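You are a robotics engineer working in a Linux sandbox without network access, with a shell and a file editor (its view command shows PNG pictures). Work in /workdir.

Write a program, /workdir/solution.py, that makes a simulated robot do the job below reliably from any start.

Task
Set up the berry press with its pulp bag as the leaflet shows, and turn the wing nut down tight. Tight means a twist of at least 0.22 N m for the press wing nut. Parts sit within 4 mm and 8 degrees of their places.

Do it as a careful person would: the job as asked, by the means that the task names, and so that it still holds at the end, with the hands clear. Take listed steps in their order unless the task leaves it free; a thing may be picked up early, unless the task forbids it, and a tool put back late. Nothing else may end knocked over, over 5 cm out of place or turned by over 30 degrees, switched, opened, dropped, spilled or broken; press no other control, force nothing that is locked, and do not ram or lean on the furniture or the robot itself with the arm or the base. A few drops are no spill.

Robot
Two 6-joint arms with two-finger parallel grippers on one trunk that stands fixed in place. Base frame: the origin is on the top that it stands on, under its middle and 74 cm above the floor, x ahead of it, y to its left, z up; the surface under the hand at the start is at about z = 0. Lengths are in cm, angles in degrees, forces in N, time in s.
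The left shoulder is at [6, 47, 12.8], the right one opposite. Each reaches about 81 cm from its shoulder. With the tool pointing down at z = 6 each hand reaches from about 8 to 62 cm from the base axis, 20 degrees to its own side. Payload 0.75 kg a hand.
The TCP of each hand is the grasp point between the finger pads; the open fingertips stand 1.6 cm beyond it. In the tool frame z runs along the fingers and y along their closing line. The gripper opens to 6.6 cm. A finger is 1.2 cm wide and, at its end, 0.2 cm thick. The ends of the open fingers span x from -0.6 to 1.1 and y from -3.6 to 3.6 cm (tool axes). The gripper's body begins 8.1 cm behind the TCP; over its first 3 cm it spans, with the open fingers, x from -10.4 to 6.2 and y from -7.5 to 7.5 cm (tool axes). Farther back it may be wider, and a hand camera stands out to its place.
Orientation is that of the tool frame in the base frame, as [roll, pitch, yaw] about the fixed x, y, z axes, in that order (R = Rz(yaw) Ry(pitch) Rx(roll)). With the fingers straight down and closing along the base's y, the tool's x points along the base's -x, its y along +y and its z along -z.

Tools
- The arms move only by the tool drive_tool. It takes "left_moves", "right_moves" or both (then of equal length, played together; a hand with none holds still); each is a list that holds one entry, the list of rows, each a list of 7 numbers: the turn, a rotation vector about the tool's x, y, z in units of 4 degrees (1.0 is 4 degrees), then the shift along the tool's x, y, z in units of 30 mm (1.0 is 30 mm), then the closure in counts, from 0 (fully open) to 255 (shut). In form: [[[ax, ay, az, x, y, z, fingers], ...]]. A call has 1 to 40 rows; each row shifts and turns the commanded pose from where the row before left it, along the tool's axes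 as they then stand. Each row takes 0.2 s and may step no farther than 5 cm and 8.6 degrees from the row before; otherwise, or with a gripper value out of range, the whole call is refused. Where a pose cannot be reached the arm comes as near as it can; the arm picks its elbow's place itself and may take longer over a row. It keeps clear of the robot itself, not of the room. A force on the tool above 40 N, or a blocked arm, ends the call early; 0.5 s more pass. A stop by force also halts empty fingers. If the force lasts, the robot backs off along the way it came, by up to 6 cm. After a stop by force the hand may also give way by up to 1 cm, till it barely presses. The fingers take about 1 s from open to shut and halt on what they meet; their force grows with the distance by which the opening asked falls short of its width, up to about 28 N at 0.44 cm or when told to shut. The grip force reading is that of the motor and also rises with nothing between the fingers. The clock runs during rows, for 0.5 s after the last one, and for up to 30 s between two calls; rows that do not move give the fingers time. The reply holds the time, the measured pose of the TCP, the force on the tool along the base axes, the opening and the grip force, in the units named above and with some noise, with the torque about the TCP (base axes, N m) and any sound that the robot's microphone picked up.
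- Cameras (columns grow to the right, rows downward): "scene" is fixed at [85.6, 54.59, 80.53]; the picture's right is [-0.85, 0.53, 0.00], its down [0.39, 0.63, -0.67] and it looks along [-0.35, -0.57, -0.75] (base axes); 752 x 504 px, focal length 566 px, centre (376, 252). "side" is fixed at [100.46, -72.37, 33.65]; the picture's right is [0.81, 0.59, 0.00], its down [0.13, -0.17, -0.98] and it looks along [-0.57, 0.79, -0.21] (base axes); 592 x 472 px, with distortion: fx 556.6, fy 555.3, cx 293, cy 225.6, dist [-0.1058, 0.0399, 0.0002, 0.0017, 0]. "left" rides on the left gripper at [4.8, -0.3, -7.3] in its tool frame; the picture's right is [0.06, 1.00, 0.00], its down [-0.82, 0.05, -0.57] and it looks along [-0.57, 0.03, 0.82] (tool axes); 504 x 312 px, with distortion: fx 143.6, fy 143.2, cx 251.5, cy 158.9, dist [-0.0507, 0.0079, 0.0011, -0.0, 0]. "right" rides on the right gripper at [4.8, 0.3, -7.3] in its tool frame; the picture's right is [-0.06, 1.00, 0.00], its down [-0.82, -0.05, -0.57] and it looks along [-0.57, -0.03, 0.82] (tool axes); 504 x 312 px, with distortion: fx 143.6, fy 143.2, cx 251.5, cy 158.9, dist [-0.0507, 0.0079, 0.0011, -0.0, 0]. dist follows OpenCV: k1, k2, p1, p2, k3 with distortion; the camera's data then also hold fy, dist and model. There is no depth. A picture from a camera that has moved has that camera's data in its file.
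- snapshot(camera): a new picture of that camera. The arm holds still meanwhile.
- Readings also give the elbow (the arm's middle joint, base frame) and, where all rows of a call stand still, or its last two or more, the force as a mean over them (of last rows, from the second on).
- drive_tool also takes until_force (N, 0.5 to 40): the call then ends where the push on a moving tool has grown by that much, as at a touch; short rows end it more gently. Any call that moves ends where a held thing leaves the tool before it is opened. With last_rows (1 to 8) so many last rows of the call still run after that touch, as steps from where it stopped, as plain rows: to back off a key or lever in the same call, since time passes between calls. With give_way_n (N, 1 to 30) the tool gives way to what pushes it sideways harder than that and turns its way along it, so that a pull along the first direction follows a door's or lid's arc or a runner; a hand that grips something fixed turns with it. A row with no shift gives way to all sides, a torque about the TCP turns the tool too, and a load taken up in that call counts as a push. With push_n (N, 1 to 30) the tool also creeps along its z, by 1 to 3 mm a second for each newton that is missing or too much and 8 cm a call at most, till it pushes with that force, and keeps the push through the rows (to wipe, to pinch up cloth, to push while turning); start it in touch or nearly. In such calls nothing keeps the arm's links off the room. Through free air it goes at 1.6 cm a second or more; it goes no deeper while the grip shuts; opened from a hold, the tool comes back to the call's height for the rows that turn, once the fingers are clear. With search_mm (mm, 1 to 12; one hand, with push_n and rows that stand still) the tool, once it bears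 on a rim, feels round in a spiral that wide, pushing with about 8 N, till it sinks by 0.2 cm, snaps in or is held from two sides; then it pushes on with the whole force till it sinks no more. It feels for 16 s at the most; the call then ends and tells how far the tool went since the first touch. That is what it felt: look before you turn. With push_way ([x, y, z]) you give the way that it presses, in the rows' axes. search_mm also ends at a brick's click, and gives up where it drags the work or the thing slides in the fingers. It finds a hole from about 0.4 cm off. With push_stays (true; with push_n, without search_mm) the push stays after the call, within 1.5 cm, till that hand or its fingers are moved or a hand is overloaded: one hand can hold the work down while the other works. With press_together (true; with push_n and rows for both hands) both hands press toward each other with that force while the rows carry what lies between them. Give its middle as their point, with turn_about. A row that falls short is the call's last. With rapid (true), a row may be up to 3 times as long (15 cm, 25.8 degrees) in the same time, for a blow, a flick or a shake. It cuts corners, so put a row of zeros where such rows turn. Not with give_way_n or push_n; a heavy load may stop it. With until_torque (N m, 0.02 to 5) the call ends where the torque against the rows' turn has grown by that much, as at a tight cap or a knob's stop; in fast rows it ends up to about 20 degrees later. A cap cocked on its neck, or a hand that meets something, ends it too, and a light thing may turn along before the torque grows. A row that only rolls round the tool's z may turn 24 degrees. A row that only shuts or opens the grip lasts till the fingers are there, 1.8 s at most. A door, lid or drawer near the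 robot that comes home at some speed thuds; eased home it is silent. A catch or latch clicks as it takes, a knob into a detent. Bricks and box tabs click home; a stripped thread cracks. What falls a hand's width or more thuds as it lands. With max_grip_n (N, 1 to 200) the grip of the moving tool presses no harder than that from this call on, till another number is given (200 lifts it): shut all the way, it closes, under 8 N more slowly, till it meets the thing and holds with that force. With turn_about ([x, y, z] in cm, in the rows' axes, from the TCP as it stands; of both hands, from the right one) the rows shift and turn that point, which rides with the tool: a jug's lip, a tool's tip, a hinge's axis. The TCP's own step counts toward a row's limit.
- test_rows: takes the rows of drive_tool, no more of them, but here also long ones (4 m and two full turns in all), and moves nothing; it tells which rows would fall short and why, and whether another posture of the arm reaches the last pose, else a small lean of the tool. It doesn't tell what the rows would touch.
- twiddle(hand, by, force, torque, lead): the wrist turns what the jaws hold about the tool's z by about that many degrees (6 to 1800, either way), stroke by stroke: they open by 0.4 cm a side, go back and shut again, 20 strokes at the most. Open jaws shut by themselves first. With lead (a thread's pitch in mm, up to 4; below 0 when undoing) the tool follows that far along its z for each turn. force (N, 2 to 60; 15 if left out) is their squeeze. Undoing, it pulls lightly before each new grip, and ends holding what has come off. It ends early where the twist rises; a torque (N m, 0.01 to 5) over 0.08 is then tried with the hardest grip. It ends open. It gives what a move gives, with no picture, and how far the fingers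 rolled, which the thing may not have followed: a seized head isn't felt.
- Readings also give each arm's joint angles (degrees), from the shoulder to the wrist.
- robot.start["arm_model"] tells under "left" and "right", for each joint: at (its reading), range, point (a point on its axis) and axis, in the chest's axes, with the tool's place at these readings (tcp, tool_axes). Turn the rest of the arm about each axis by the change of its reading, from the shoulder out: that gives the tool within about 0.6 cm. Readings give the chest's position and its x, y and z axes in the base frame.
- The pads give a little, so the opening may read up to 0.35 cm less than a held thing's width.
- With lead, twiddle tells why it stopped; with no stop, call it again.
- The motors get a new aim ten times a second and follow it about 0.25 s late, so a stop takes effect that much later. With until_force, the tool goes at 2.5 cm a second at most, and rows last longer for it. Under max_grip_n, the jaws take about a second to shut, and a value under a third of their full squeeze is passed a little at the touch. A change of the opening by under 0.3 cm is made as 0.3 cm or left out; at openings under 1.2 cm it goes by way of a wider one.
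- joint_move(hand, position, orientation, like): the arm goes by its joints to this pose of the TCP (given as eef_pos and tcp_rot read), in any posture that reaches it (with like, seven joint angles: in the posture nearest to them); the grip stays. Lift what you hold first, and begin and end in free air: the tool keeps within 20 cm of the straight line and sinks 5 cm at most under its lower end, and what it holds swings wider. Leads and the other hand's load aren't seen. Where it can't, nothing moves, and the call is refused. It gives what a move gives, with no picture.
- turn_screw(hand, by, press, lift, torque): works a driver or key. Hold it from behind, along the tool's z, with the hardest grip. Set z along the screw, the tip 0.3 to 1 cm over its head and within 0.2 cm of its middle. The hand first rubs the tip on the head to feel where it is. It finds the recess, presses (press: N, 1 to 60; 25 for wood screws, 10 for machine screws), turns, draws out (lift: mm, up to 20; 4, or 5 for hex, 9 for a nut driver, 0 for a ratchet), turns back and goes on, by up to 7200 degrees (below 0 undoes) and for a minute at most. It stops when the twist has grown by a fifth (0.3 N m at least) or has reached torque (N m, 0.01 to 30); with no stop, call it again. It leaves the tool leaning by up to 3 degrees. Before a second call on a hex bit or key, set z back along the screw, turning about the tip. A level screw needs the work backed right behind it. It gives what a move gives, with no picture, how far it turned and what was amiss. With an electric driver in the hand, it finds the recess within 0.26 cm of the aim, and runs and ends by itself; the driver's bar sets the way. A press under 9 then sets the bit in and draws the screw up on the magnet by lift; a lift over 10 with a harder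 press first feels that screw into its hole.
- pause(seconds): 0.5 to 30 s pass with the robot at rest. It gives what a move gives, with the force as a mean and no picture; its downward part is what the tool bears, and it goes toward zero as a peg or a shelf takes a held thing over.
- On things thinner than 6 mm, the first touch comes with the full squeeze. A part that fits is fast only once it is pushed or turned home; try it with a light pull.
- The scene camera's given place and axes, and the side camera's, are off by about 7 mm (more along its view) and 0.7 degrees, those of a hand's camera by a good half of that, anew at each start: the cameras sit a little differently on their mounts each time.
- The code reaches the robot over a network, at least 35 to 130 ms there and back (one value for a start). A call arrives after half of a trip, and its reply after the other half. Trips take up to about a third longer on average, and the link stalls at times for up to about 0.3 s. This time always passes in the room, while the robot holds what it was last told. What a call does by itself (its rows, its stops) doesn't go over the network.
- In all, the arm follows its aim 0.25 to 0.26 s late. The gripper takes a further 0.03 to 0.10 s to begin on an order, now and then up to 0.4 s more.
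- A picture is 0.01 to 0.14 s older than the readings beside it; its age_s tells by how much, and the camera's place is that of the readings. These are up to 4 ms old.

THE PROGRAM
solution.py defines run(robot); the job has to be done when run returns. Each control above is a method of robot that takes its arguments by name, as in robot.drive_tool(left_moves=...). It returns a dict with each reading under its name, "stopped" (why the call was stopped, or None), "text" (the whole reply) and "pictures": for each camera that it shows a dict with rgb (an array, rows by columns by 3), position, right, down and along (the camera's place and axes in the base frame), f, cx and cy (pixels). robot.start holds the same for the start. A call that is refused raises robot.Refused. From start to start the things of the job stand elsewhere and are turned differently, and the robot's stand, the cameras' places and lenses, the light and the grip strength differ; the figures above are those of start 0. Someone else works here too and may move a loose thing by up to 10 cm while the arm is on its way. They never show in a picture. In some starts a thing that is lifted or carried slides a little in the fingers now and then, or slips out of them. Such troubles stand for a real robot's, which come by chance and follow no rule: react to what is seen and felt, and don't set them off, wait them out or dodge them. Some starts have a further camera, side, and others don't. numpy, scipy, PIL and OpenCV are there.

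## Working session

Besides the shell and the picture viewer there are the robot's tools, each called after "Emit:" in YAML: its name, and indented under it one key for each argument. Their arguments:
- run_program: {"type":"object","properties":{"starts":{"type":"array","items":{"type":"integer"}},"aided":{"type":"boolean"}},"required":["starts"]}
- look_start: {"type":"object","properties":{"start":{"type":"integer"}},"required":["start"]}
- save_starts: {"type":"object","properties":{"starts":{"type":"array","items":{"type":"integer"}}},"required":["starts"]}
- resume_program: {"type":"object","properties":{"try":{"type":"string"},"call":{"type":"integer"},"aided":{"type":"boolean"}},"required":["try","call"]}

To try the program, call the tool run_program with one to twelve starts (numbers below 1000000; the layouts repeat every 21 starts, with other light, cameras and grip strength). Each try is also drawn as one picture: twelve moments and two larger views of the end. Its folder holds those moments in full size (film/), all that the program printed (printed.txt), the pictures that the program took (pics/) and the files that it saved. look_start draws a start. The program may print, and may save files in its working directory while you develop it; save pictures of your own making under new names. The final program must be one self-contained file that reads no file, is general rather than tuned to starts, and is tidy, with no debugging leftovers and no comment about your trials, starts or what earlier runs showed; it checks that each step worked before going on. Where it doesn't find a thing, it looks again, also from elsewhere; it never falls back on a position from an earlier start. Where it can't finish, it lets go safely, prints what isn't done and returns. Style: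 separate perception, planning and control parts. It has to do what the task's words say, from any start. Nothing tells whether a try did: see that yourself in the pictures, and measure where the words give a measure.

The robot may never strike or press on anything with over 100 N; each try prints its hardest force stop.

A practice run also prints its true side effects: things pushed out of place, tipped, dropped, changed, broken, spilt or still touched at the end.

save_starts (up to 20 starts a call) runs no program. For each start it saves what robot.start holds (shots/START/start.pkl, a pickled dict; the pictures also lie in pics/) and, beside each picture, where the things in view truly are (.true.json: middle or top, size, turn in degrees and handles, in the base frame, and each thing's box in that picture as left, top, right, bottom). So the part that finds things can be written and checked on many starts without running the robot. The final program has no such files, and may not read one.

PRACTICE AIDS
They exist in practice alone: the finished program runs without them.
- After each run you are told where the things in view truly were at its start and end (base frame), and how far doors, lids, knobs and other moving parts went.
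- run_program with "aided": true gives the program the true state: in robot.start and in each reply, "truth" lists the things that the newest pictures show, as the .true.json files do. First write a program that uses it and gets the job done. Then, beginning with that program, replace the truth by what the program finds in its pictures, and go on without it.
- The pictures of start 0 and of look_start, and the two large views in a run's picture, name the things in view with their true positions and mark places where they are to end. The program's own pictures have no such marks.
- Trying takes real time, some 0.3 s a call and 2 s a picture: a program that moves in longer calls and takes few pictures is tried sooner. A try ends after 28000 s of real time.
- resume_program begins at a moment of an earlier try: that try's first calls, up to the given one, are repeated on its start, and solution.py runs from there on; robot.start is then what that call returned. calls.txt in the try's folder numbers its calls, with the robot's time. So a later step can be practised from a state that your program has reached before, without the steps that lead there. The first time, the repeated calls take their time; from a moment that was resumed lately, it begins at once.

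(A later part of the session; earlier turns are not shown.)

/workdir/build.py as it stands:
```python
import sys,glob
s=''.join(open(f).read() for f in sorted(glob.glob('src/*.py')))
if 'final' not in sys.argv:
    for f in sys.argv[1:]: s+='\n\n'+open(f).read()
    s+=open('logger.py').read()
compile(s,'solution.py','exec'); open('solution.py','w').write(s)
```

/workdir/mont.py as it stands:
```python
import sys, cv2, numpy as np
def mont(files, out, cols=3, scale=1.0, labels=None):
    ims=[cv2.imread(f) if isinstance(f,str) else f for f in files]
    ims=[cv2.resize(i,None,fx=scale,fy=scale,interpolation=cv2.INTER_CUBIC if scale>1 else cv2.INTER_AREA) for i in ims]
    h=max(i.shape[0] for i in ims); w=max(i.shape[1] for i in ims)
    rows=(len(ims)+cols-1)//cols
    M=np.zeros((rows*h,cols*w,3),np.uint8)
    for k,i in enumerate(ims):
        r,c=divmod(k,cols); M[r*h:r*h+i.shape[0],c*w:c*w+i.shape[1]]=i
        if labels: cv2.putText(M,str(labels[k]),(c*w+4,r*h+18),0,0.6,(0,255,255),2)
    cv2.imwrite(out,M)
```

```bash
cd /workdir && sed -i 's/n>14/n>24/g; s/n<=14/n<=24/g' logger.py && python build.py && cat ck.py && cat src/c0_planning.py
```

```text
"""ck.py prefix: true end state and events of logged runs"""
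from dev import *
for run in sorted(glob.glob(f'runs/{sys.argv[1]}*')):
    L=loadlog(os.path.basename(run)); T=[d['truth'] for name,k,d in L if name=='snapshot' and k['camera']=='scene' and d.get('truth')]
    P=[d['text'] for name,k,d in L if k=='print']; s=''
    if T:
        T=T[-1]; b=[u for u in T if 'base' in u['name']][0]; B=flat_pose(*b['centre'][:2],.9,b['yaw'])
        for kind in STEPS:
            for u in T:
                if NAMES[u['name']]!=kind.name: continue
                c=apply(inv(B),u['centre']); d=min((c-apply(S,kind.mesh.centre)+(S[:3,3]*[0,1,0] if kind is PLATE else 0) for S in kind.seats),key=np.linalg.norm)
                if kind is NUT: d[2]+=THREAD_TOP-15
                y=wrap(u['yaw']-b['yaw'],180) if kind in(PLATE,BLOCK,YOKE) else 0
                s+=f" {kind.name[:2]} {np.linalg.norm(d):.2f}"+(f"/{y:.0f}" if abs(y)>1.5 else '')+(f"/t{u['tilt']}" if u['tilt']>1 else '')+'!!'*int(np.linalg.norm(d)>.33 or abs(y)>6)
    st=[p for p in P if p.startswith('stroke')]
    print(run[5:],s,'| grasps',sum(p.startswith('grasp') for p in P),'air',sum(p.startswith('grasp') and 'AIR' in p for p in P),'setb',sum(p.startswith('Setb') for p in P),'finds',sum(p.startswith(' find') for p in P),'strokes',len(st),st[-1][7:] if st else '')


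# =============================================================================
# Planning: clearance and routes
# =============================================================================

BACK_OFF = 4.5
UNSAFE = 0.4
WIDE_BERTH, NARROW_BERTH = 1.3, 0.6
HAND_BOX = Mesh(box(-3, 6.2, -6.5, 6.5, -9.5, 1.6, BLACK))


@lru_cache(None)
def cloud(mesh, spacing):
    """Points all over a mesh, its corners first."""
    points = [mesh.points]
    for corners in mesh.points[mesh.faces]:
        n = int(2 * np.linalg.norm(corners - np.roll(corners, 1, 0), axis=1).max() / spacing) + 1
        points.append(np.array([(i, j, n - i - j) for i in range(n + 1) for j in range(n + 1 - i)]) @ corners / n)
    points = np.vstack(points)
    return points[np.unique(np.round(points / spacing), axis=0, return_index=True)[1]]


@lru_cache(None)
def hand_cloud(width):
    """Points on the hand in the tool's axes, and how far each may stray: the farther from the pinch, the more."""
    points = [cloud(PALM, 1.4), cloud(LENS, 1.0)]
    for side, (wedge, knuckle) in FINGERS.items():
        finger = np.vstack([cloud(PAD, 0.3) * (1, side, 1), cloud(wedge, 0.55), cloud(knuckle, 0.9)])
        points.append(finger + (0, side * (width / 2 + 0.05), 0))
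    points = np.vstack(points)
    return points, 0.15 + 0.03 * (1.6 - points[:, 2])


def backed_off(T, distance=BACK_OFF):
    return T @ pose((0, 0, -distance))


class Room:
    """What is in the way of one arm just now. The leaflet, which tips easily, is given an extra berth."""

    def __init__(self, world, hand, without=None, berth=WIDE_BERTH):
        self.hand, self.board = hand, world.board.T
        self.obstacles = [(thing.mesh, inv(thing.T), berth * (thing is world.leaflet)) for thing in world.things
                          if thing.known and thing.holder is not hand and thing not in (without, world.board)]
        for other in world.hands.values():
            if other is not hand:
                self.obstacles += [(body.mesh, inv(body.T), 1.5) for body in other.bodies()[:4]]
                self.obstacles.append((HAND_BOX, inv(other.tool()), 1.0))
        self.load = [apply(thing.place.T, cloud(thing.mesh, 0.9)) for thing in world.things
                     if thing.holder is hand and thing is not without]

    def gaps(self, points):
        """The distance of each point from the nearest thing."""
        return np.min([mesh.distance(apply(T, points)) - margin for mesh, T, margin in self.obstacles], 0)

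    def probe(self, T, width):
        """For points on the arm and its load: their distance from things and from the table, and how far they stray."""
        hand, strays = hand_cloud(round(width, 1))
        links = self.hand.linkage.links(self.hand.linkage.inverse(T))
        arm = [apply(reduce(np.matmul, links[:count]), cloud(mesh, 1.6))
               for mesh, count in ((FOREARM, 3), (WRISTS[self.hand.side], 4))]
        points = np.vstack([apply(T, np.vstack([hand] + self.load))] + arm)
        strays = np.r_[strays, np.full(sum(map(len, self.load)), 0.3), np.full(sum(map(len, arm)), 0.9)]
        return self.gaps(points), points[:, 2] - BOARD_TOP * (past_edge(self.board, points)[0] < strays), strays

    def clearance(self, T, width):
        """The room to spare in cm with the tool at T."""
        gaps, heights, strays = self.probe(T, width)
        return (np.minimum(gaps, heights) - strays).min()

    def safety(self, T, width):
        """The room with the tool at T, in units of how far the arm strays. Being near the table does no harm."""
        gaps, heights, strays = self.probe(T, width)
        return (gaps / strays).min() if (heights > 2.5 * strays - 0.3).all() else 0.0

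    def route(self, start, end, width):
        """Joint angles to pass through on a clear way between two postures, or None."""
        linkage = self.hand.linkage
        ends = [linkage.forward(q) for q in (start, end)]
        tight = [self.clearance(self.hand.tool(q), width) for q in (start, end)]

        @lru_cache(None)
        def spare(q):
            """The room at a posture; near a cramped end, as little as there is counts as plenty."""
            room, T = self.clearance(self.hand.tool(q), width), linkage.forward(q)
            excused = any(room > least - 0.15 + 0.1 * gap_between(T, E)[0] for least, E in zip(tight, ends))
            return np.inf if excused else room

        def clear_of(T, back, height):
            T = backed_off(T, back)
            return linkage.inverse(shifted(T, max(height - T[2, 3], 0) * UP))

        exits = [[clear_of(T, back, height) for T, back in zip(ends, backs)]
                 for backs in ((0, 0), (4, 0), (0, 4), (4, 4)) for height in (9, 15, 21, 26, 31)]
        detours = [[]] + exits + [[first, ready_posture(self.hand), last] for first, last in exits]
        offsets = np.random.default_rng(0).normal((0, -12, 0, 0, 0, 0), 15, (3 * len(exits), 6))
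        detours += [[first, (first + last) / 2 + offset, last] for (first, last), offset in zip(3 * exits, offsets)]
        for margin, vias in itertools.product((1.5, 0.6, 0.0), detours):
            stops = [start] + [q for q in vias if linkage.allows(q)] + [end]
            probes = [tuple(q) for a, b in zip(stops, stops[1:]) for q in joint_line(a, b, 1.2)]
            if all(spare(q) > margin for first in (3, 1, 2, 0) for q in probes[first::4]):
                return stops
        return None


def joint_line(a, b, step, eased=False):
    """Postures from a (left out) to b, between which the hand moves by about `step` cm."""
    shares = np.linspace(0, 1, int(np.linalg.norm((b - a) * (1, 1, 0.7, 0.4, 0.4, 0.35)) / step) + 2 + 2 * eased)[1:]
    return a + np.outer(0.5 - 0.5 * np.cos(np.pi * shares) if eased else shares, b - a)


def ready_posture(hand, x=42, y=33, z=27):
    """High over the hand's own end of the board, clear of the other arm and looking down on the parts."""
    side = np.sign(hand.linkage.shoulder[1])
    return hand.linkage.inverse(pose((x, y * side, z), lean_axes(-35 * side, 15)))


# =============================================================================
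# Planning: grips, and where to take a part up and put it down
# =============================================================================

REGRASP, AWKWARD, DEAD_END = 1.5, 7.0, 50.0

# tool: the tool's pose in the part's axes. width: what the fingers close on.
Grip = namedtuple("Grip", "tool width cost")
# twin: a turn of the part's axes that leaves its look unchanged. opening, skew: how the fingers come at it.
# target: where it goes, in the axes of the support. sequel: the transfer of a hand that takes it over there.
Transfer = namedtuple("Transfer", "cost thing hand grip twin opening skew support target sequel", defaults=[None])


def is_astride(mesh, tool, opening):
    """Whether the open fingers get to a pose in a part's axes without touching the part."""
    points = hand_cloud(round(opening, 1))[0]
    return all(mesh.distance(apply(backed_off(tool, back), points)).min() > 0.1 for back in (0, 1.5))


def skewed(tool, skew):
    """A grip turned about its pinch, to reach a far part. The closing fingers then turn the part into line."""
    return swung(tool, apply(tool, PINCH), skew)


def pinches(mesh, point, across, width, cost=0.0, depth=0.0):
    """Grips from all round a point. The fingers close along a heading (None: along z) and reach on by `depth`."""
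    grips = []
    for side, lean in itertools.product((-90, 90), range(-180, 180, 9)):
        if across is None:
            axes, extra = rot("y", 90) @ lean_axes(side, lean), 0.0
        else:
            axes, extra = lean_axes(across + side, lean), 0.15 * (lean < 0) + min(abs(lean) / 130, 0.5) ** 2
        grips.append(Grip(pose(point, axes) @ pose(depth * UP - PINCH), width, cost + extra))
    return [grip for grip in grips if is_astride(mesh, grip.tool, width + 0.4)]


def wall_pinches(point, lean, cost):
    """Grips on the bag's wall, leaning away from its middle so that the hand keeps clear of the spindle."""
    return [Grip(pose(point, lean_axes(180, lean) @ rot("z", roll)) @ pose(-PINCH), 4.25, cost) for roll in (-90, 90)]


@lru_cache(None)
def grips_of(kind):
    """The grips that a part offers. The dear ones are for when it lies badly."""
    if kind is BAG:
        return wall_pinches((3.15, 0, 1.95), 25, 0.0) + wall_pinches((3.35, 0, 2.5), 29, 4.0)
    sites = {
        GRATE: [((0, 0, 1.6), 90, 2.4), ((4.4, 0, 0.27), None, 0.55, 4)],
        DRUM: [((5.76, 0, 6.1), 0, 1.0, 0, 0.7)],
        PLATE: [((x, 2.6, z), 90, 1.6, 0.1 * abs(x)) for x, z in ((-2, 2), (-0.6, 2.2), (0.6, 2.2), (2, 2))]
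               + [((x, 2.55, 0.4), 90, 5.05, 5) for x in (-1.2, 1.2)]
               + [((x, y, 0.49), None, 1.0, 4) for x, y in ((-2.2, 0.9), (0, 4.3), (2.2, 0.9))],
        BLOCK: [((0, y, 1.65), 0, 1.78, 0.06 * y * y) for y in (1, 2, 3)]
               + [((x, 3, 0.99), None, 2.0, 4) for x in (-0.4, 0.4)],
        YOKE: [((0, 0, 2.25), across, 2.56, 0.6) for across in range(0, 180, 30)]
              + [((x, 0, 1.0), 90, 3.58, x) for x in (0, 2.6)] + [((2.3, y, 0.94), None, 0.7, 4) for y in (-1, 1)],
        RING: [((0, 0, 0.9), 90, 3.16), ((0, 0, 1.2), 90, 3.16, 5)],
        NUT: [((0, 0, 1.1), 90, 2.56), ((2.3, 0, 1.5), 90, 0.76, 1.5)]
             + [((0, y, 0.99), None, 2.0, 4) for y in (-0.7, 0.7)],
    }
    return [grip for site in sites[kind] for grip in pinches(kind.mesh, *site)]


def alike(kind, T):
    """The poses in which a part looks the same as at T."""
    return [T @ turn("z", yaw) for yaw in range(0, 360, kind.period or 12)]


def poise(kind):
    """How a part is held over its seat. The bag is tipped towards the hand to leave the inner finger room."""
    return pose((0, 0, 0.7), rot("y", 9)) if kind is BAG else SAME


def rise_from(world, kind, T):
    """How far a part at T has to go straight up to be free."""
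    x, y, z = apply(inv(world.base.T), T[:3, 3])
    if np.hypot(x, y) < (5 if kind is DRUM else 1.5) and kind not in (PLATE, BLOCK):
        return max(ROD_TOP - z, 0) + 1.5
    return 4.5 if z > PAN_FLOOR else 3.5


def standing(mesh, spot, axes):
    """The pose with these axes in which a mesh has its middle over a spot and its lowest point level with it."""
    return pose(spot - np.r_[(axes @ mesh.centre)[:2], (mesh.points @ axes[2]).min()], axes)


def free_spots(room, mesh, count=13):
    """Points on the board, well apart, with room for a part."""
    cells = TABLE_GRID[::3, ::3].reshape(-1, 3) + BOARD_TOP * UP
    cells = cells[(past_edge(room.board, cells)[0] < -mesh.half.max() - 1) & (cells[:, 0] > room.board[0, 3] - 12)]
    gaps, spots = np.minimum(room.gaps(cells + UP), room.gaps(cells + 3 * UP)), []
    while len(spots) < count and gaps.max() > mesh.half.max() + 1.5:
        spots.append(cells[gaps.argmax()])
        gaps[np.linalg.norm(cells - spots[-1], axis=1) < 9] = 0
    return spots


@lru_cache(None)
def hand_tree(width):
    return cKDTree(hand_cloud(width)[0])


def crowding(T, width, other_width):
    """A cost for a second hand at T in the first one's axes; infinite where the two could touch."""
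    (_, strays), (points, other_strays) = hand_cloud(round(width, 1)), hand_cloud(round(other_width, 1))
    if T[2, 2] > 0.35:
        return np.inf
    gaps, nearest = hand_tree(round(width, 1)).query(apply(T, points), distance_upper_bound=5)
    safety = (gaps / (other_strays + strays[nearest % len(strays)])).min()
    return 3 * max(1 - safety / 5, 0) ** 2 if safety > 1.7 else np.inf


def meeting(world, grips):
    """Where over the press two hands, given by their rooms, best hold a part at once: (cost, its pose)."""
    across = sum(np.sign(room.hand.linkage.shoulder[1]) * grip.tool[:3, 2] for room, grip in grips.items())
    level = rot("x", np.degrees(np.arcsin(unit(across)[2]))) @ rot("z", -90 - heading(across))
    attitudes = [rot("z", yaw) @ rot("x", tip) @ rot("y", roll) @ level
                 for yaw in (-20, 0, 20) for tip in (-20, 0, 20) for roll in range(0, 360, 15)]
    poses = np.array([pose((world.base.T[0, 3] + ahead, 0, height), axes)
                      for ahead, height in ((0, 26), (6, 23), (6, 29), (12, 20)) for axes in attitudes])
    costs = sum(room.hand.linkage.strain(room.hand.linkage.inverse(backed_off(poses @ grip.tool, back))) / 2
                for room, grip in grips.items() for back in (0, BACK_OFF))
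    for k in np.argsort(costs)[:6]:
        if costs[k] < np.inf and all(room.safety(backed_off(poses[k] @ grip.tool, back), grip.width) > 2
                                     for room, grip in grips.items() for back in (0, BACK_OFF)):
            return costs[k], poses[k]
    return np.inf, None


class TransferPlanner:
    """Finds a part's cheapest way to a seat: straight there, by a place on the board, or from hand to hand.

    A table holds what each hand and grip costs at each place. It starts with the joints' strain alone, and
    the room for the hand is worked out only for entries that lie on the best way so far.
    """

    SKEWS = (0, -15, 15, -30, 30, -45, 45, -58, 58)

    def __init__(self, world, thing, seats, whim=0.0, berth=WIDE_BERTH):
        kind = thing.kind
        skews = self.SKEWS if kind.period and thing.holder is world.board and tilt_of(thing.T) < 25 else (0,)
        rooms = {hand: Room(world, hand, thing, berth) for hand in world.hands.values()}
        self.world, self.thing, self.held = world, thing, thing.holder in rooms
        self.seats, self.openings = len(seats), {}
        self.rows = [(room, grip) for room in rooms.values() for grip in grips_of(kind)]
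        spots, yaws = free_spots(self.rows[0][0], kind.mesh), range(0, kind.period or 1, 20)
        places = [thing.T] + [world.base.T @ seat for seat in seats]
        attitudes = [(SAME[:3, :3], 0.0)] + [(thing.T[:3, :3], 0.4)] * bool(self.held or tilt_of(thing.T) > 5)
        places += [standing(kind.mesh, spot + finger_room * UP, rot("z", yaw) @ axes)
                   for (axes, finger_room), spot, yaw in itertools.product(attitudes, spots, yaws)]
        self.rises = np.array([rise_from(world, kind, T) for T in places])
        self.poses = np.repeat([alike(kind, T) for T in places], len(skews), 1)
        self.poses[1:1 + self.seats] = self.poses[1:1 + self.seats] @ poise(kind)
        self.skews = np.resize(skews, self.poses.shape[1])
        tolls = np.where(self.skews, np.inf, 0.0) + [[0.4 * tilt_of(T)] for T in places]
        tolls[0] = np.where(self.skews, 0.8 + np.abs(self.skews) / 15, 0.0)
        if self.held:
            self.rows.append((rooms[thing.holder], Grip(inv(thing.place.T), thing.holder.width, 0.0)))
        self.costs = np.array([self.strains(*row, tolls) for row in self.rows])
        self.costs += whim * np.random.default_rng(round(100 * whim)).random(self.costs.shape)
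        if self.held:
            self.costs[:, 0] = np.inf
            self.costs[-1, 0, 0], self.openings[len(self.rows) - 1, 0, 0] = 0.0, None

    def strains(self, room, grip, tolls):
        approaches = {skew: skewed(grip.tool, skew) for skew in set(self.skews)}
        tools, linkage = self.poses @ [approaches[skew] for skew in self.skews], room.hand.linkage
        possible = (tools[..., 2, 2] < -0.25) & (tolls < np.inf)
        costs, tools = np.full(possible.shape, np.inf), tools[possible]
        raised = tools.copy()
        raised[:, 2, 3] += self.rises[np.nonzero(possible)[0]]
        costs[possible] = linkage.strain(linkage.inverse(np.array([tools, raised, backed_off(tools)]))).max(0)
        return costs + tolls + grip.cost / 2

    def examine(self, row, place, twin):
        """Add to an entry what the lack of room costs there, at the best opening of the fingers."""
        (room, grip), skew = self.rows[row], self.skews[twin]
        T, best = self.poses[place, twin] @ skewed(grip.tool, skew), (np.inf, None)
        safety = np.inf if not skew or is_astride(self.thing.mesh, skewed(grip.tool, skew), WIDEST) else 0.0
        lifts = [(shifted(T, share * self.rises[place] * UP), grip.width) for share in (0.5, 1)]
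        for gap in (WIDEST,) if skew else (0.3, 0.55, 0.9):
            opening = min(grip.width + 2 * gap, WIDEST)
            for probe in [(backed_off(T, share * BACK_OFF), opening) for share in (0, 0.3, 1)] + lifts:
                safety = min(safety, room.safety(*probe)) if safety >= UNSAFE else 0.0
            cost, lifts = 2 * max(1 - safety / 5, 0) ** 2 + 2 * max(0.9 - gap, 0) ** 2, []
            if safety < UNSAFE or cost > best[0]:
                break
            best = cost, opening
        self.costs[row, place, twin] += best[0]
        self.openings[row, place, twin] = best[1]

    def destination(self, entry):
        support = self.world.base if entry[1] <= self.seats else self.world.board
        return support, inv(support.T) @ self.poses[entry[1:]]

    def transfer(self, cost, entry, *destination):
        (room, grip), twin = self.rows[entry[0]], inv(self.thing.T) @ self.poses[entry[1:]]
        return Transfer(cost, self.thing, room.hand, grip, twin, self.openings[entry], self.skews[entry[2]], *destination)

    def solve(self, direct=True):
        """The first leg of the cheapest way and that way's cost, or None. At worst it just ends on the board."""
        costs, goals = self.costs.min(2), slice(1, 1 + self.seats)
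        while True:
            firsts = costs[:, :1] + costs
            seconds = costs + costs[:, goals].min(1, keepdims=True, initial=np.inf) + REGRASP
            onward = seconds.min(0, initial=DEAD_END)
            onward[0], onward[goals] = np.inf, 0.0 if direct else np.inf
            totals = firsts.min(0) + onward
            place = totals.argmin()
            if totals[place] == np.inf:
                return None
            first, second = firsts[:, place].argmin(), seconds[:, place].argmin()
            way = [(first, 0), (first, place)]
            if 0 < onward[place] < DEAD_END:
                way += [(second, place), (second, 1 + costs[second, goals].argmin())]
            way = [(*entry, self.costs[entry].argmin()) for entry in way]
            doubtful = [entry for entry in way if entry not in self.openings]
            if not doubtful:
                return self.transfer(totals[place], way[0], *self.destination(way[1]))
            entry = min(doubtful, key=lambda entry: entry[1] or self.seats + 0.5)
            self.examine(*entry)
            costs[entry[:2]] = self.costs[entry[:2]].min()

    def cheapest(self, tolls):
        """For each row that has one, the cheapest examined entry and its cost with a toll for each place."""
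        for row, costs in enumerate(self.costs):
            while (costs + tolls[:, None]).min() < np.inf:
                entry = row, *np.unravel_index((costs + tolls[:, None]).argmin(), costs.shape)
                if entry in self.openings:
                    yield self.costs[entry] + tolls[entry[1]], entry
                    break
                self.examine(*entry)

    def solve_in_air(self):
        """The cheapest way on which one hand passes the part to the other, or None."""
        places, pairs, best = np.arange(len(self.poses)), [], None
        gives = self.cheapest(np.where(places, np.inf, 0.0))
        takes = self.cheapest(np.where(places, 3 * REGRASP * (places > self.seats), np.inf))
        twins = alike(self.thing.kind, SAME)[::1 if self.thing.kind.period else 5]
        for (first, give), (second, take), twin in itertools.product(gives, takes, twins):
            (giver, given), (taker, taken) = self.rows[give[0]], self.rows[take[0]]
            if giver is not taker:
                cramp = crowding(inv(given.tool) @ twin @ taken.tool, given.width + 0.8, taken.width + 1.6)
                pairs.append((first + second + cramp + 3 * REGRASP, give, take, twin))
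        for cost, give, take, twin in sorted(pairs, key=lambda pair: pair[0])[:150]:
            if cost >= (best.cost if best else np.inf):
                break
            (giver, given), (taker, taken) = self.rows[give[0]], self.rows[take[0]]
            strain, T = meeting(self.world, {giver: given, taker: taken._replace(tool=twin @ taken.tool)})
            if cost + strain < (best.cost if best else np.inf):
                sequel = Transfer(cost, self.thing, taker.hand, taken, twin, taken.width + 1.6, 0, *self.destination(take))
                best = self.transfer(cost + strain, give, self.world.base, inv(self.world.base.T) @ T, sequel)
        return best


def way_in(room, mesh, T, height):
    """The pose close to T, shifted and turned on the level, to which a part comes down with most room."""
    points = np.vstack([cloud(mesh, 0.4) + rise * T[2, :3] for rise in np.arange(0.25, max(height, 0.3), 0.7)])
    points = points[room.gaps(apply(T, points)) < 0.45]
    if not len(points):
        return T
    points = points[::len(points) // 1500 + 1]
    draws = np.vstack([np.zeros(6), np.random.default_rng(0).normal(0, (1, 1, 0, 0, 0, 1), (250, 6))])
    poses = [moved(T, draw * (0.15, 0.15, 0, 0, 0, 0.04)) for draw in draws]
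    gaps = np.array([room.gaps(apply(P, points)).min() for P in poses])
    return poses[np.argmin((np.maximum(0.15 - gaps, 0) / 0.04) ** 2 + (draws ** 2).sum(1))]


class Fork:
    """The open fingers astride the nut's hub, as nearly upright as the arm reaches; rolling the hand turns the nut."""

    OPENING, HEIGHT, MIDDLE, BACK = 4.6, 1.6, np.array([0.2, 0.0, 0.9]), 3.8
    FIRST_ROLL, LAST_ROLL, SLACK = -80, 160, 60

    def __init__(self, world):
        self.nut = world.all(NUT)[0]
        options = []
        for self.hand, self.lean in itertools.product(world.hands.values(), range(0, 41, 2)):
            strain = self.hand.linkage.strain(self.hand.joints_for(self.tool(0, self.BACK)))
            options.append((strain + (self.lean / 22) ** 2, self.hand, self.lean))
        _, self.hand, self.lean = min(options, key=lambda option: option[0])

    def towards(self):
        return heading(self.nut.T[:3, 3] - self.hand.linkage.shoulder)

    def tool(self, roll, back=0.0):
        axes = lean_axes(self.towards(), self.lean) @ rot("z", roll)
        return backed_off(pose(self.nut.T[:3, 3] + self.HEIGHT * UP, axes) @ pose(-self.MIDDLE), back)

    def entry(self):
        """The earliest roll at which the fingers pass between the wings."""
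        return (self.towards() - yaw_of(self.nut.T) - self.FIRST_ROLL) % 180 + self.FIRST_ROLL
```

Emit:
run_program:
  starts: [108,117,123,124,125,126,127,128]
  aided: true

```text
start 108: the program ran to its end; ended at 1330 s after 1152 calls; force stops 0; side effects: none; picture: runs/040_start108/film.png
truly, at the start (base frame, cm): berry press base middle [40.7, 0.8, 9.3], turned 93.0 degrees; drain grate middle [54.9, -10.0, 2.2], turned 93.0 degrees; berry pulp bag middle [60.0, -25.3, 2.9], turned 92.0 degrees; slatted press drum middle [40.6, -25.4, 4.4], turned 153.0 degrees; half-round press plate middle [32.7, 17.3, 2.5], turned 93.0 degrees; press block middle [37.3, 26.8, 1.9], turned 95.0 degrees; half-round press plate middle [42.9, 17.9, 2.5], turned -87.0 degrees; press block middle [26.1, 29.7, 1.9], turned 19.0 degrees; press yoke middle [54.0, 20.7, 2.2], turned -6.0 degrees; thrust ring middle [62.8, -0.2, 1.0], turned -90.0 degrees; press wing nut middle [58.9, 27.4, 2.3], turned 161.0 degrees; leaflet middle [18.9, -0.5, 14.2], turned 93.0 degrees; project board middle [35.2, 0.5, 0.5], turned 93.0 degrees
truly, at the end (base frame, cm): berry press base middle [40.7, 0.8, 9.3], turned 93.0 degrees; berry pulp bag middle [40.8, 0.6, 6.3], turned 136.0 degrees; slatted press drum middle [40.7, 0.7, 7.2], turned 81.0 degrees; half-round press plate middle [38.0, 0.6, 9.9], turned 93.0 degrees; press block middle [40.4, 2.9, 11.9], turned -87.0 degrees; half-round press plate middle [43.3, 0.8, 9.9], turned -87.0 degrees; press block middle [40.7, -1.3, 11.9], turned 93.0 degrees; press yoke middle [40.6, 0.8, 13.6], turned -87.0 degrees; thrust ring middle [40.7, 0.7, 15.4], turned -3.0 degrees; press wing nut middle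 [40.7, 0.7, 17.3], turned 60.0 degrees; project board middle [35.2, 0.4, 0.5], turned 93.0 degrees; leaflet middle [18.9, -0.5, 14.2], turned 93.0 degrees
[731] Setback: the right hand is blocked
[1152] The press is set up and its wing nut is tight.

start 117: the program ran to its end; ended at 1317 s after 1044 calls; force stops 0; side effects: none; picture: runs/040_start117/film.png
truly, at the start (base frame, cm): berry press base middle [42.9, -2.9, 9.3], turned 89.0 degrees; drain grate middle [56.3, -14.5, 2.2], turned 89.0 degrees; berry pulp bag middle [58.8, -29.3, 2.9], turned 28.0 degrees; slatted press drum middle [40.2, -28.3, 4.4], turned 110.0 degrees; half-round press plate middle [36.0, 14.2, 2.5], turned 89.0 degrees; press block middle [31.6, 24.4, 1.9], turned 99.0 degrees; half-round press plate middle [44.8, 29.9, 2.5], turned -16.0 degrees; press block middle [57.7, 19.0, 1.9], turned -169.0 degrees; press yoke middle [59.9, -2.8, 2.2], turned -176.0 degrees; thrust ring middle [49.9, 9.4, 1.4], turned -118.0 degrees; press wing nut middle [57.0, 28.2, 2.3], turned 171.0 degrees; leaflet middle [21.0, -2.6, 14.2], turned 89.0 degrees; project board middle [37.4, -2.8, 0.5], turned 89.0 degrees
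truly, at the end (base frame, cm): berry press base middle [42.9, -2.9, 9.3], turned 89.0 degrees; berry pulp bag middle [43.1, -3.0, 6.3], turned 88.0 degrees; slatted press drum middle [43.1, -3.0, 7.2], turned 45.0 degrees; half-round press plate middle [45.7, -3.0, 9.9], turned -91.0 degrees; press block middle [42.8, -5.0, 11.9], turned 89.0 degrees; half-round press plate middle [40.4, -2.9, 9.9], turned 89.0 degrees; press block middle [43.0, -0.8, 11.9], turned -91.0 degrees; press yoke middle [43.0, -3.0, 13.6], turned -91.0 degrees; thrust ring middle [42.9, -2.8, 15.4], turned -119.0 degrees; press wing nut middle [42.9, -2.9, 17.3], turned 90.0 degrees; project board middle [37.4, -2.8, 0.5], turned 89.0 degrees; leaflet middle [21.0, -2.6, 14.2], turned 89.0 degrees
[524]     match 0.19 err 0.2 true tilt 0 z 2.2
[532] Setback: the right hand is empty
[541]  find yoke True was 0.25 moved 6.3 [ -5.6 -14.9  -0. ] tilt 0
[541]     match 0.75 err 0.3 true tilt 0 z 2.2
[1044] The press is set up and its wing nut is tight.

start 123: the program ran to its end; ended at 1268 s after 1010 calls; force stops 0; side effects: none; picture: runs/040_start123/film.png
truly, at the start (base frame, cm): berry press base middle [43.2, 4.1, 9.3], turned 93.0 degrees; drain grate middle [60.9, 0.3, 2.2], turned -129.0 degrees; berry pulp bag middle [58.2, -27.7, 2.9], turned -89.0 degrees; slatted press drum middle [42.0, -15.6, 4.4], turned -113.0 degrees; half-round press plate middle [35.2, 20.7, 2.5], turned 93.0 degrees; press block middle [28.6, 29.7, 1.9], turned 93.0 degrees; half-round press plate middle [45.4, 21.3, 2.5], turned -87.0 degrees; press block middle [46.9, 38.0, 1.9], turned 136.0 degrees; press yoke middle [54.8, 22.5, 2.2], turned -142.0 degrees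; thrust ring middle [46.4, 30.4, 1.4], turned 54.0 degrees; press wing nut middle [60.0, 37.7, 2.3], turned -99.0 degrees; leaflet middle [21.4, 2.9, 14.2], turned 93.0 degrees; project board middle [37.7, 3.8, 0.5], turned 93.0 degrees
truly, at the end (base frame, cm): berry press base middle [43.2, 4.1, 9.3], turned 93.0 degrees; berry pulp bag middle [43.2, 4.2, 6.3], turned -64.0 degrees; slatted press drum middle [43.1, 4.1, 7.2], turned 179.0 degrees; half-round press plate middle [40.4, 4.0, 9.9], turned 93.0 degrees; press block middle [43.3, 2.1, 11.9], turned -87.0 degrees; half-round press plate middle [45.8, 4.3, 9.9], turned -87.0 degrees; press block middle [43.1, 6.2, 11.9], turned -87.0 degrees; press yoke middle [43.1, 4.2, 13.6], turned -87.0 degrees; thrust ring middle [43.3, 4.1, 15.4], turned 4.0 degrees; press wing nut middle [43.2, 4.1, 17.3], turned -114.0 degrees; project board middle [37.7, 3.8, 0.5], turned 93.0 degrees; leaflet middle [21.4, 2.9, 14.2], turned 93.0 degrees
[1010] The press is set up and its wing nut is tight.

start 124: the program ran to its end; ended at 1270 s after 1034 calls; force stops 0; side effects: none; picture: runs/040_start124/film.png
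truly, at the start (base frame, cm): berry press base middle [42.5, 3.0, 9.3], turned 96.0 degrees; drain grate middle [60.5, 2.9, 2.2], turned -38.0 degrees; berry pulp bag middle [57.7, -18.6, 2.9], turned 176.0 degrees; slatted press drum middle [41.4, -18.3, 4.4], turned 96.0 degrees; half-round press plate middle [33.5, 19.1, 2.5], turned 96.0 degrees; press block middle [37.5, 28.8, 1.9], turned 98.0 degrees; half-round press plate middle [43.7, 20.2, 2.5], turned -84.0 degrees; press block middle [45.1, 36.2, 1.9], turned -8.0 degrees; press yoke middle [55.6, 24.4, 2.2], turned -153.0 degrees; thrust ring middle [57.5, 14.5, 1.4], turned 137.0 degrees; press wing nut middle [54.7, 36.7, 2.3], turned -121.0 degrees; leaflet middle [20.7, 0.5, 14.2], turned 96.0 degrees; project board middle [37.0, 2.4, 0.5], turned 96.0 degrees
truly, at the end (base frame, cm): berry press base middle [42.4, 3.0, 9.3], turned 96.0 degrees; berry pulp bag middle [42.2, 3.0, 6.3], turned 168.0 degrees; slatted press drum middle [42.3, 3.0, 7.2], turned 12.0 degrees; half-round press plate middle [39.8, 2.8, 9.9], turned 96.0 degrees; press block middle [42.6, 1.0, 11.9], turned -83.0 degrees; half-round press plate middle [45.1, 3.4, 9.9], turned -84.0 degrees; press block middle [42.1, 5.1, 11.9], turned -83.0 degrees; press yoke middle [42.3, 3.0, 13.6], turned 97.0 degrees; thrust ring middle [42.3, 3.0, 15.4], turned 122.0 degrees; press wing nut middle [42.4, 3.0, 17.3], turned -125.0 degrees; project board middle [37.0, 2.4, 0.5], turned 96.0 degrees; leaflet middle [20.7, 0.5, 14.2], turned 96.0 degrees
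[1034] The press is set up and its wing nut is tight.

start 125: the program ran to its end; ended at 1317 s after 1102 calls; force stops 0; side effects: none; picture: runs/040_start125/film.png
truly, at the start (base frame, cm): berry press base middle [46.2, -3.1, 9.3], turned 84.0 degrees; drain grate middle [62.8, -7.1, 2.2], turned 148.0 degrees; berry pulp bag middle [55.4, -34.0, 2.9], turned -34.0 degrees; slatted press drum middle [40.7, -23.7, 4.4], turned 84.0 degrees; half-round press plate middle [40.8, 14.5, 2.5], turned 84.0 degrees; press block middle [46.8, 23.2, 1.9], turned 86.0 degrees; half-round press plate middle [51.0, 13.5, 2.5], turned -96.0 degrees; press block middle [39.1, 26.4, 1.9], turned 160.0 degrees; press yoke middle [63.2, 27.4, 2.2], turned -24.0 degrees; thrust ring middle [67.0, 20.6, 1.4], turned 21.0 degrees; press wing nut middle [46.7, 27.3, 2.3], turned -3.0 degrees; leaflet middle [24.4, -1.0, 14.2], turned 84.0 degrees; project board middle [40.7, -2.6, 0.5], turned 84.0 degrees
truly, at the end (base frame, cm): berry press base middle [46.3, -3.0, 9.3], turned 84.0 degrees; berry pulp bag middle [46.2, -3.2, 6.3], turned -32.0 degrees; slatted press drum middle [46.2, -3.0, 7.2], turned 79.0 degrees; half-round press plate middle [43.6, -2.8, 9.9], turned 84.0 degrees; press block middle [46.0, -5.1, 11.9], turned -95.0 degrees; half-round press plate middle [48.9, -3.3, 9.9], turned -96.0 degrees; press block middle [46.4, -1.0, 11.9], turned -95.0 degrees; press yoke middle [46.3, -3.0, 13.6], turned -96.0 degrees; thrust ring middle [46.2, -3.0, 15.4], turned -16.0 degrees; press wing nut middle [46.3, -3.0, 17.3], turned -106.0 degrees; leaflet middle [24.5, -1.0, 14.2], turned 84.0 degrees; project board middle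 [40.8, -2.6, 0.5], turned 84.0 degrees
[1102] The press is set up and its wing nut is tight.

start 126: the program ran to its end; ended at 1338 s after 1020 calls; force stops 0; side effects: none; picture: runs/040_start126/film.png
truly, at the start (base frame, cm): berry press base middle [40.2, -1.3, 9.3], turned 87.0 degrees; drain grate middle [53.1, -13.5, 2.2], turned 87.0 degrees; berry pulp bag middle [51.0, -31.5, 2.9], turned 25.0 degrees; slatted press drum middle [35.6, -22.1, 4.4], turned 87.0 degrees; half-round press plate middle [33.9, 16.0, 2.5], turned 87.0 degrees; press block middle [39.5, 25.0, 1.9], turned 89.0 degrees; half-round press plate middle [52.3, 15.6, 2.5], turned 103.0 degrees; press block middle [29.7, 29.8, 1.9], turned -81.0 degrees; press yoke middle [57.2, -2.7, 2.2], turned 30.0 degrees; thrust ring middle [41.1, 31.1, 1.4], turned -81.0 degrees; press wing nut middle [50.6, 34.9, 1.7], turned -98.0 degrees; leaflet middle [18.3, -0.2, 14.2], turned 87.0 degrees; project board middle [34.7, -1.0, 0.5], turned 87.0 degrees
truly, at the end (base frame, cm): berry press base middle [40.2, -1.4, 9.3], turned 87.0 degrees; berry pulp bag middle [40.2, -1.4, 6.3], turned -10.0 degrees; slatted press drum middle [40.3, -1.4, 7.2], turned 25.0 degrees; half-round press plate middle [42.8, -1.6, 9.9], turned -93.0 degrees; press block middle [40.2, 0.7, 11.9], turned -93.0 degrees; half-round press plate middle [37.6, -1.3, 9.9], turned 87.0 degrees; press block middle [40.0, -3.5, 11.9], turned 87.0 degrees; press yoke middle [40.1, -1.4, 13.6], turned 88.0 degrees; thrust ring middle [40.1, -1.3, 15.4], turned -32.0 degrees; press wing nut middle [40.2, -1.4, 17.3], turned 51.0 degrees; project board middle [34.7, -1.1, 0.5],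 turned 87.0 degrees; leaflet middle [18.3, -0.3, 14.2], turned 87.0 degrees
[1020] The press is set up and its wing nut is tight.

start 127: the program ran to its end; ended at 1416 s after 1128 calls; force stops 0; side effects: none; picture: runs/040_start127/film.png
truly, at the start (base frame, cm): berry press base middle [51.0, 1.3, 9.3], turned 97.0 degrees; drain grate middle [62.5, -12.2, 2.2], turned 100.0 degrees; berry pulp bag middle [63.2, -32.5, 2.7], turned -7.0 degrees; slatted press drum middle [50.0, -20.0, 4.4], turned 97.0 degrees; half-round press plate middle [41.9, 17.3, 2.5], turned 97.0 degrees; press block middle [45.8, 27.1, 1.9], turned 99.0 degrees; half-round press plate middle [64.8, 21.4, 2.5], turned -29.0 degrees; press block middle [46.4, 36.5, 1.7], turned 4.0 degrees; press yoke middle [59.5, 32.5, 2.2], turned -145.0 degrees; thrust ring middle [53.4, 15.1, 1.4], turned -121.0 degrees; press wing nut middle [36.2, 32.6, 2.3], turned 107.0 degrees; leaflet middle [29.2, -1.3, 14.2], turned 97.0 degrees; project board middle [45.5, 0.6, 0.5], turned 97.0 degrees
truly, at the end (base frame, cm): berry press base middle [51.1, 1.2, 9.3], turned 96.0 degrees; berry pulp bag middle [51.0, 1.1, 6.3], turned 37.0 degrees; slatted press drum middle [51.1, 1.2, 7.2], turned 31.0 degrees; half-round press plate middle [48.4, 0.9, 9.9], turned 96.0 degrees; press block middle [51.2, -0.8, 11.9], turned -84.0 degrees; half-round press plate middle [53.9, 1.5, 9.9], turned -84.0 degrees; press block middle [50.8, 3.3, 11.9], turned 96.0 degrees; press yoke middle [51.0, 1.3, 13.6], turned 96.0 degrees; thrust ring middle [51.1, 1.2, 15.4], turned -79.0 degrees; press wing nut middle [51.1, 1.2, 17.3], turned 75.0 degrees; leaflet middle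 [29.3, -1.3, 14.2], turned 97.0 degrees; project board middle [45.5, 0.6, 0.5], turned 97.0 degrees
[412]  find plate True was 0.09 moved 5.8 [ 11.2 -11.9  -0.1] tilt 0
[412]     match 0.62 err 0.6 true tilt 0 z 2.5
[412] Setback: the plate isn't where it was
[1128] The press is set up and its wing nut is tight.

start 128: the program ran to its end; ended at 1364 s after 1052 calls; force stops 0; side effects: none; picture: runs/040_start128/film.png
truly, at the start (base frame, cm): berry press base middle [39.8, -0.5, 9.3], turned 84.0 degrees; drain grate middle [51.9, -13.4, 2.2], turned 84.0 degrees; berry pulp bag middle [48.4, -35.5, 2.9], turned -170.0 degrees; slatted press drum middle [34.0, -21.0, 4.4], turned 84.0 degrees; half-round press plate middle [34.6, 17.2, 2.5], turned 84.0 degrees; press block middle [40.7, 25.8, 1.9], turned 86.0 degrees; half-round press plate middle [45.2, 34.6, 2.3], turned -102.0 degrees; press block middle [58.0, 20.3, 1.9], turned 90.0 degrees; press yoke middle [46.8, 17.0, 2.2], turned -101.0 degrees; thrust ring middle [58.7, -1.0, 1.4], turned -81.0 degrees; press wing nut middle [56.2, 33.7, 1.8], turned -76.0 degrees; leaflet middle [18.0, 2.0, 14.2], turned 84.0 degrees; project board middle [34.3, 0.1, 0.5], turned 84.0 degrees
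truly, at the end (base frame, cm): berry press base middle [39.8, -0.5, 9.3], turned 83.0 degrees; berry pulp bag middle [39.7, -0.6, 6.3], turned 145.0 degrees; slatted press drum middle [39.8, -0.5, 7.2], turned 7.0 degrees; half-round press plate middle [42.5, -0.8, 9.9], turned -96.0 degrees; press block middle [39.5, -2.6, 11.9], turned -96.0 degrees; half-round press plate middle [37.2, -0.3, 9.9], turned 84.0 degrees; press block middle [40.0, 1.6, 11.9], turned 84.0 degrees; press yoke middle [39.8, -0.5, 13.6], turned -96.0 degrees; thrust ring middle [39.9, -0.5, 15.4], turned -52.0 degrees; press wing nut middle [39.8, -0.5, 17.3], turned -119.0 degrees; leaflet middle [18.1, 1.9, 14.2], turned 84.0 degrees; project board middle [34.3, 0.1, 0.5], turned 84.0 degrees
[1052] The press is set up and its wing nut is tight.
```

```bash
cd /workdir && export OMP_NUM_THREADS=1 OPENBLAS_NUM_THREADS=1 && cp -r src old/src_040 && python ck.py 040 && cat dev.py tl.py && awk 'length>120 {print FILENAME": "FNR": "length}' src/*.py
```

```text
040_start108  ba 0.22 dr 0.10 pl 0.10 pl 0.14 bl 0.19 bl 0.11 yo 0.12 ri 0.14 nu 0.10 | grasps 10 air 0 setb 1 finds 0 strokes 13 0.45 z 14.95
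040_start117  gr 0.10 ba 0.22 dr 0.22 pl 0.18 pl 0.14 bl 0.06 bl 0.06 yo 0.15 ri 0.14 nu 0.01 | grasps 12 air 1 setb 1 finds 2 strokes 13 0.44 z 14.92
040_start123  ba 0.10 dr 0.10 pl 0.18 pl 0.07 bl 0.10 bl 0.01 yo 0.15 ri 0.14 nu 0.01 | grasps 10 air 0 setb 0 finds 0 strokes 13 0.44 z 14.94
040_start124  ba 0.20 dr 0.10 pl 0.08 pl 0.15 bl 0.09 bl 0.08 yo 0.12 ri 0.14 nu 0.01 | grasps 10 air 0 setb 0 finds 0 strokes 13 0.44 z 14.97
040_start125  gr 0.10 ba 0.22 dr 0.10 pl 0.11 pl 0.03 bl 0.08 bl 0.15 yo 0.06 ri 0.14 nu 0.01 | grasps 11 air 1 setb 0 finds 0 strokes 13 0.44 z 14.92
040_start126  gr 0.10 ba 0.00 dr 0.10 pl 0.07 pl 0.05 bl 0.11 bl 0.09 yo 0.12 ri 0.17 nu 0.01 | grasps 10 air 0 setb 0 finds 0 strokes 13 0.46 z 14.94
040_start127  gr 0.10 ba 0.14 dr 0.01 pl 0.09 pl 0.19 bl 0.15 bl 0.08 yo 0.15 ri 0.10 nu 0.01 | grasps 13 air 1 setb 1 finds 1 strokes 13 0.44 z 14.97
040_start128  gr 0.03 ba 0.14 dr 0.01 pl 0.09 pl 0.12 bl 0.05 bl 0.06 yo 0.06 ri 0.14 nu 0.01 | grasps 11 air 0 setb 0 finds 0 strokes 13 0.45 z 14.93
import json,glob,pickle,os,time,sys
from mont import mont
for f in sorted(glob.glob('/workdir/src/*.py')): exec(compile(open(f).read(),f,'exec'))
np.set_printoptions(precision=2,suppress=True,linewidth=190,legacy='1.25')
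import collections; NAMES=collections.defaultdict(str,{'berry press base':'base','drain grate':'grate','berry pulp bag':'bag','slatted press drum':'drum','half-round press plate':'plate','press block':'block','press yoke':'yoke','thrust ring':'ring','press wing nut':'nut','leaflet':'leaflet','project board':'board'})
def draw(view,bodies,scale=3,crop=None,col=(0,255,0),gain=1):
    im=cv2.resize(cv2.convertScaleAbs(view.rgb[:,:,::-1],alpha=gain),None,fx=scale,fy=scale,interpolation=cv2.INTER_CUBIC)
    for b in bodies:
        if not b.traced: continue
        o=Outline(view,b,bodies,spacing=max(1,5/scale),most=2000)
        for p in np.round((o.pixels+0.5)*scale-0.5).astype(int): im[p[1]:p[1]+1+(scale>2),p[0]:p[0]+1+(scale>2)]=col
    if crop is not None:
        x,y,w,h=[int(v*scale) for v in crop]; x=max(0,min(x,im.shape[1]-w)); y=max(0,min(y,im.shape[0]-h)); im=im[y:y+h,x:x+w]
    return im
def around(view,p,w,h=None):
    p=view.pixels(np.asarray(p,float)); h=h or w; return (p[0]-w/2,p[1]-h/2,w,h)
def loadlog(run): return pickle.load(open(sorted(glob.glob(f'/workdir/runs/{run}/log.pkl') or glob.glob(f'/workdir/runs/{run}*/log.pkl'))[0],'rb'))
def pic(p):
    p=dict(p); p['rgb']=cv2.imdecode(p['rgb'],cv2.IMREAD_COLOR); return p
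class Still:
    def __init__(s,n): s.start=pickle.load(open(f'shots/{n}/start.pkl','rb')); s.truth=json.load(open(f'shots/{n}/pics/000_scene.true.json'))['things']
    def snapshot(s,camera): return s.start
def error(thing,truth):
    c=apply(thing.T,thing.mesh.centre); ts=[t for t in truth if NAMES[t['name']]==thing.kind.name]
    if not ts: return None
    t=min(ts,key=lambda t:np.linalg.norm(c-t['centre'])); d=c-t['centre']
    if thing.kind is BASE: d[2]=thing.T[2,3]-.9
    return np.r_[d,wrap(yaw_of(thing.T)-t['yaw'],thing.kind.period) if thing.kind.period else 0,tilt_of(thing.T)-t['tilt']]
class Replay:
    """steps through a log; .pics(w) yields (index,camera) after feeding the replies to w"""
    def __init__(s,run):
        s.log=loadlog(run); s.start=dict(s.log[0][2]); s.start['pictures']={c:pic(p) for c,p in s.start['pictures'].items()}; s.now=dict(s.start['pictures'])
    def snapshot(s,camera): return {'pictures':s.now}
    def pics(s,w):
        for i,(name,k,d) in enumerate(s.log):
            if name in('start','note'): continue
            if name=='snapshot': c=k['camera']; s.now[c]=pic(d['pictures'][c]); yield i,c
            elif 'left_eef_pos' in d: w.take(d)
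def tw(T): t=twist_between(SAME,T); return np.r_[t[:3],np.degrees(t[3:])]
def sd(w,u): t=np.sqrt(np.diag(w.belief.P)[u.slot]); return np.r_[t[:3],np.degrees(t[3:])]
def put_truth(w,truth,noise=.3):
    used=set()
    for t in w.things:
        for k,u in enumerate(truth):
            if NAMES[u['name']]==t.kind.name and k not in used:
                used.add(k); R=rot('z',u['yaw']); T=pose(np.array(u['centre'])-R@t.mesh.centre,R)
                if t is w.board: T[2,3]=.9; w.put(t,T,spread((2,2,0),(0,0,2)))
                else: w.lay(t,at_rest(t.mesh,T,w.board.T),1.5,8)
                break
def truth_world(n):
    r=Still(n); w=World(r); tr=list(r.truth)
    for c in ('side','left','right'):
        for u in json.load(open(f'shots/{n}/pics/000_{c}.true.json'))['things']:
            if not any(u['centre']==t['centre'] for t in tr): tr.append(u)
    put_truth(w,tr); w.leaflet.place.T=pose((0,16.4,0))
    for h in w.hands.values(): h.q=ready_posture(h)
    B=flat_pose(*w.base.T[:3,3],yaw_of(w.board.T)); P,K=w.all(PLATE),w.all(BLOCK)
    if np.cos(np.radians(yaw_of(P[0].T)-yaw_of(B)))<np.cos(np.radians(yaw_of(P[1].T)-yaw_of(B))): P=P[::-1]
    return w,[(t,B@s) for t,s in [(w.all(GRATE)[0],flat_pose(0,0,2.8)),(w.all(BAG)[0],flat_pose(0,0,3.33)),(w.all(DRUM)[0],flat_pose(0,0,2.8)),(P[0],flat_pose(0,0,7.33)),(P[1],flat_pose(0,0,7.33,180)),(K[0],flat_pose(-2.1,0,9.9)),(K[1],flat_pose(2.1,0,9.9)),(w.all(YOKE)[0],flat_pose(0,0,11.9)),(w.all(RING)[0],flat_pose(0,0,14.35)),(w.all(NUT)[0],flat_pose(0,0,16,30))]]
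def loadfind(f):
    class U(pickle.Unpickler):
        def persistent_load(s,n): return eval(n)
    w,t,views,m,truth=U(open(f,'rb')).load(); return w,t,views,m,[u for T in truth for u in T]
def world_at(run,n):
    """the believed world at the last look up to call n, without its uncertainties"""
    r=Replay(run); w=World(r); d=[d for name,k,d in r.log if k=='look' and d['n']<=n][-1]
    for s,(T,width) in d['hands'].items(): h=w.hands[s]; h.q=h.linkage.inverse(T); h.width=width
    for t,(T,known,side,m) in zip(w.things,d['things']):
        if t is w.board: w.put(t,T,spread())
        elif side: w.put(t,inv(w.hands[side].tool())@T,spread(),w.hands[side])
        elif known: w.lay(t,T,.1,1)
    j=Job.__new__(Job); j.world=w; return w,j
"""tl.py run from to : timeline"""
from dev import *
L=loadlog(sys.argv[1]); a,b=(int(sys.argv[2]),int(sys.argv[3])) if len(sys.argv)>3 else (0,0); opt=sys.argv[4] if len(sys.argv)>4 else ''
KINDS=[t.kind for t in World(Still(0)).things]; truth=[]
class TT:
    def __init__(s,k,T): s.kind,s.mesh,s.T=k,k.mesh,T
for i,(name,k,d) in enumerate(L):
    if name!='note':
        if 'left_force' in d: last=d
        if d.get('truth') and (name=='start' or k['camera']=='scene'): truth=d['truth']
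        if 'text' in d and (not b or a<=d['n']<=b): print(d['n'],'  >>',[l for l in d['text'].split('\n') if not l.startswith(('left','right','chest','time'))])
        continue
    if k=='print' and (not b or a<=d['n']<=b): print(d['n'],'#',d['text'])
    if not a<=d['n']<=b: continue
    if k=='drive':
        s=d['side']; e=apply(d['tool'],PINCH)-apply(d['want'],PINCH)
        print(d['n'],s[0],apply(d['tool'],PINCH) if not d['held'] else d['held'][0][:3,3],'lag',e,'F',np.round(last[s+'_force']).astype(int),'w',last[s+'_gripper_width'],*(['M',last[s+'_moment'],np.degrees(twist_between(d['want'],d['tool'])[3:])] if 'M' in opt else []))
    if k=='look':
        o=''
        for kind,(T,known,holder,m) in zip(KINDS,d['things']):
            if known and (holder or kind.name in opt): o+=f" {kind.name} {m and round(m,2)} {T[:3,3]} tilt {tilt_of(T):.1f}"+(f" err {error(TT(kind,T),truth)}" if truth and any(v[1]=='scene' for v in d['views']) else '')
        print(d['n'],'LOOK',[v[1] for v in d['views']],o)
src/b1_vision.py: 32: 121
src/b2_search.py: 8: 121
src/b2_search.py: 182: 122
src/c0_planning.py: 316: 122
src/c0_planning.py: 369: 123
src/e0_task.py: 300: 122
src/e0_task.py: 338: 126
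```

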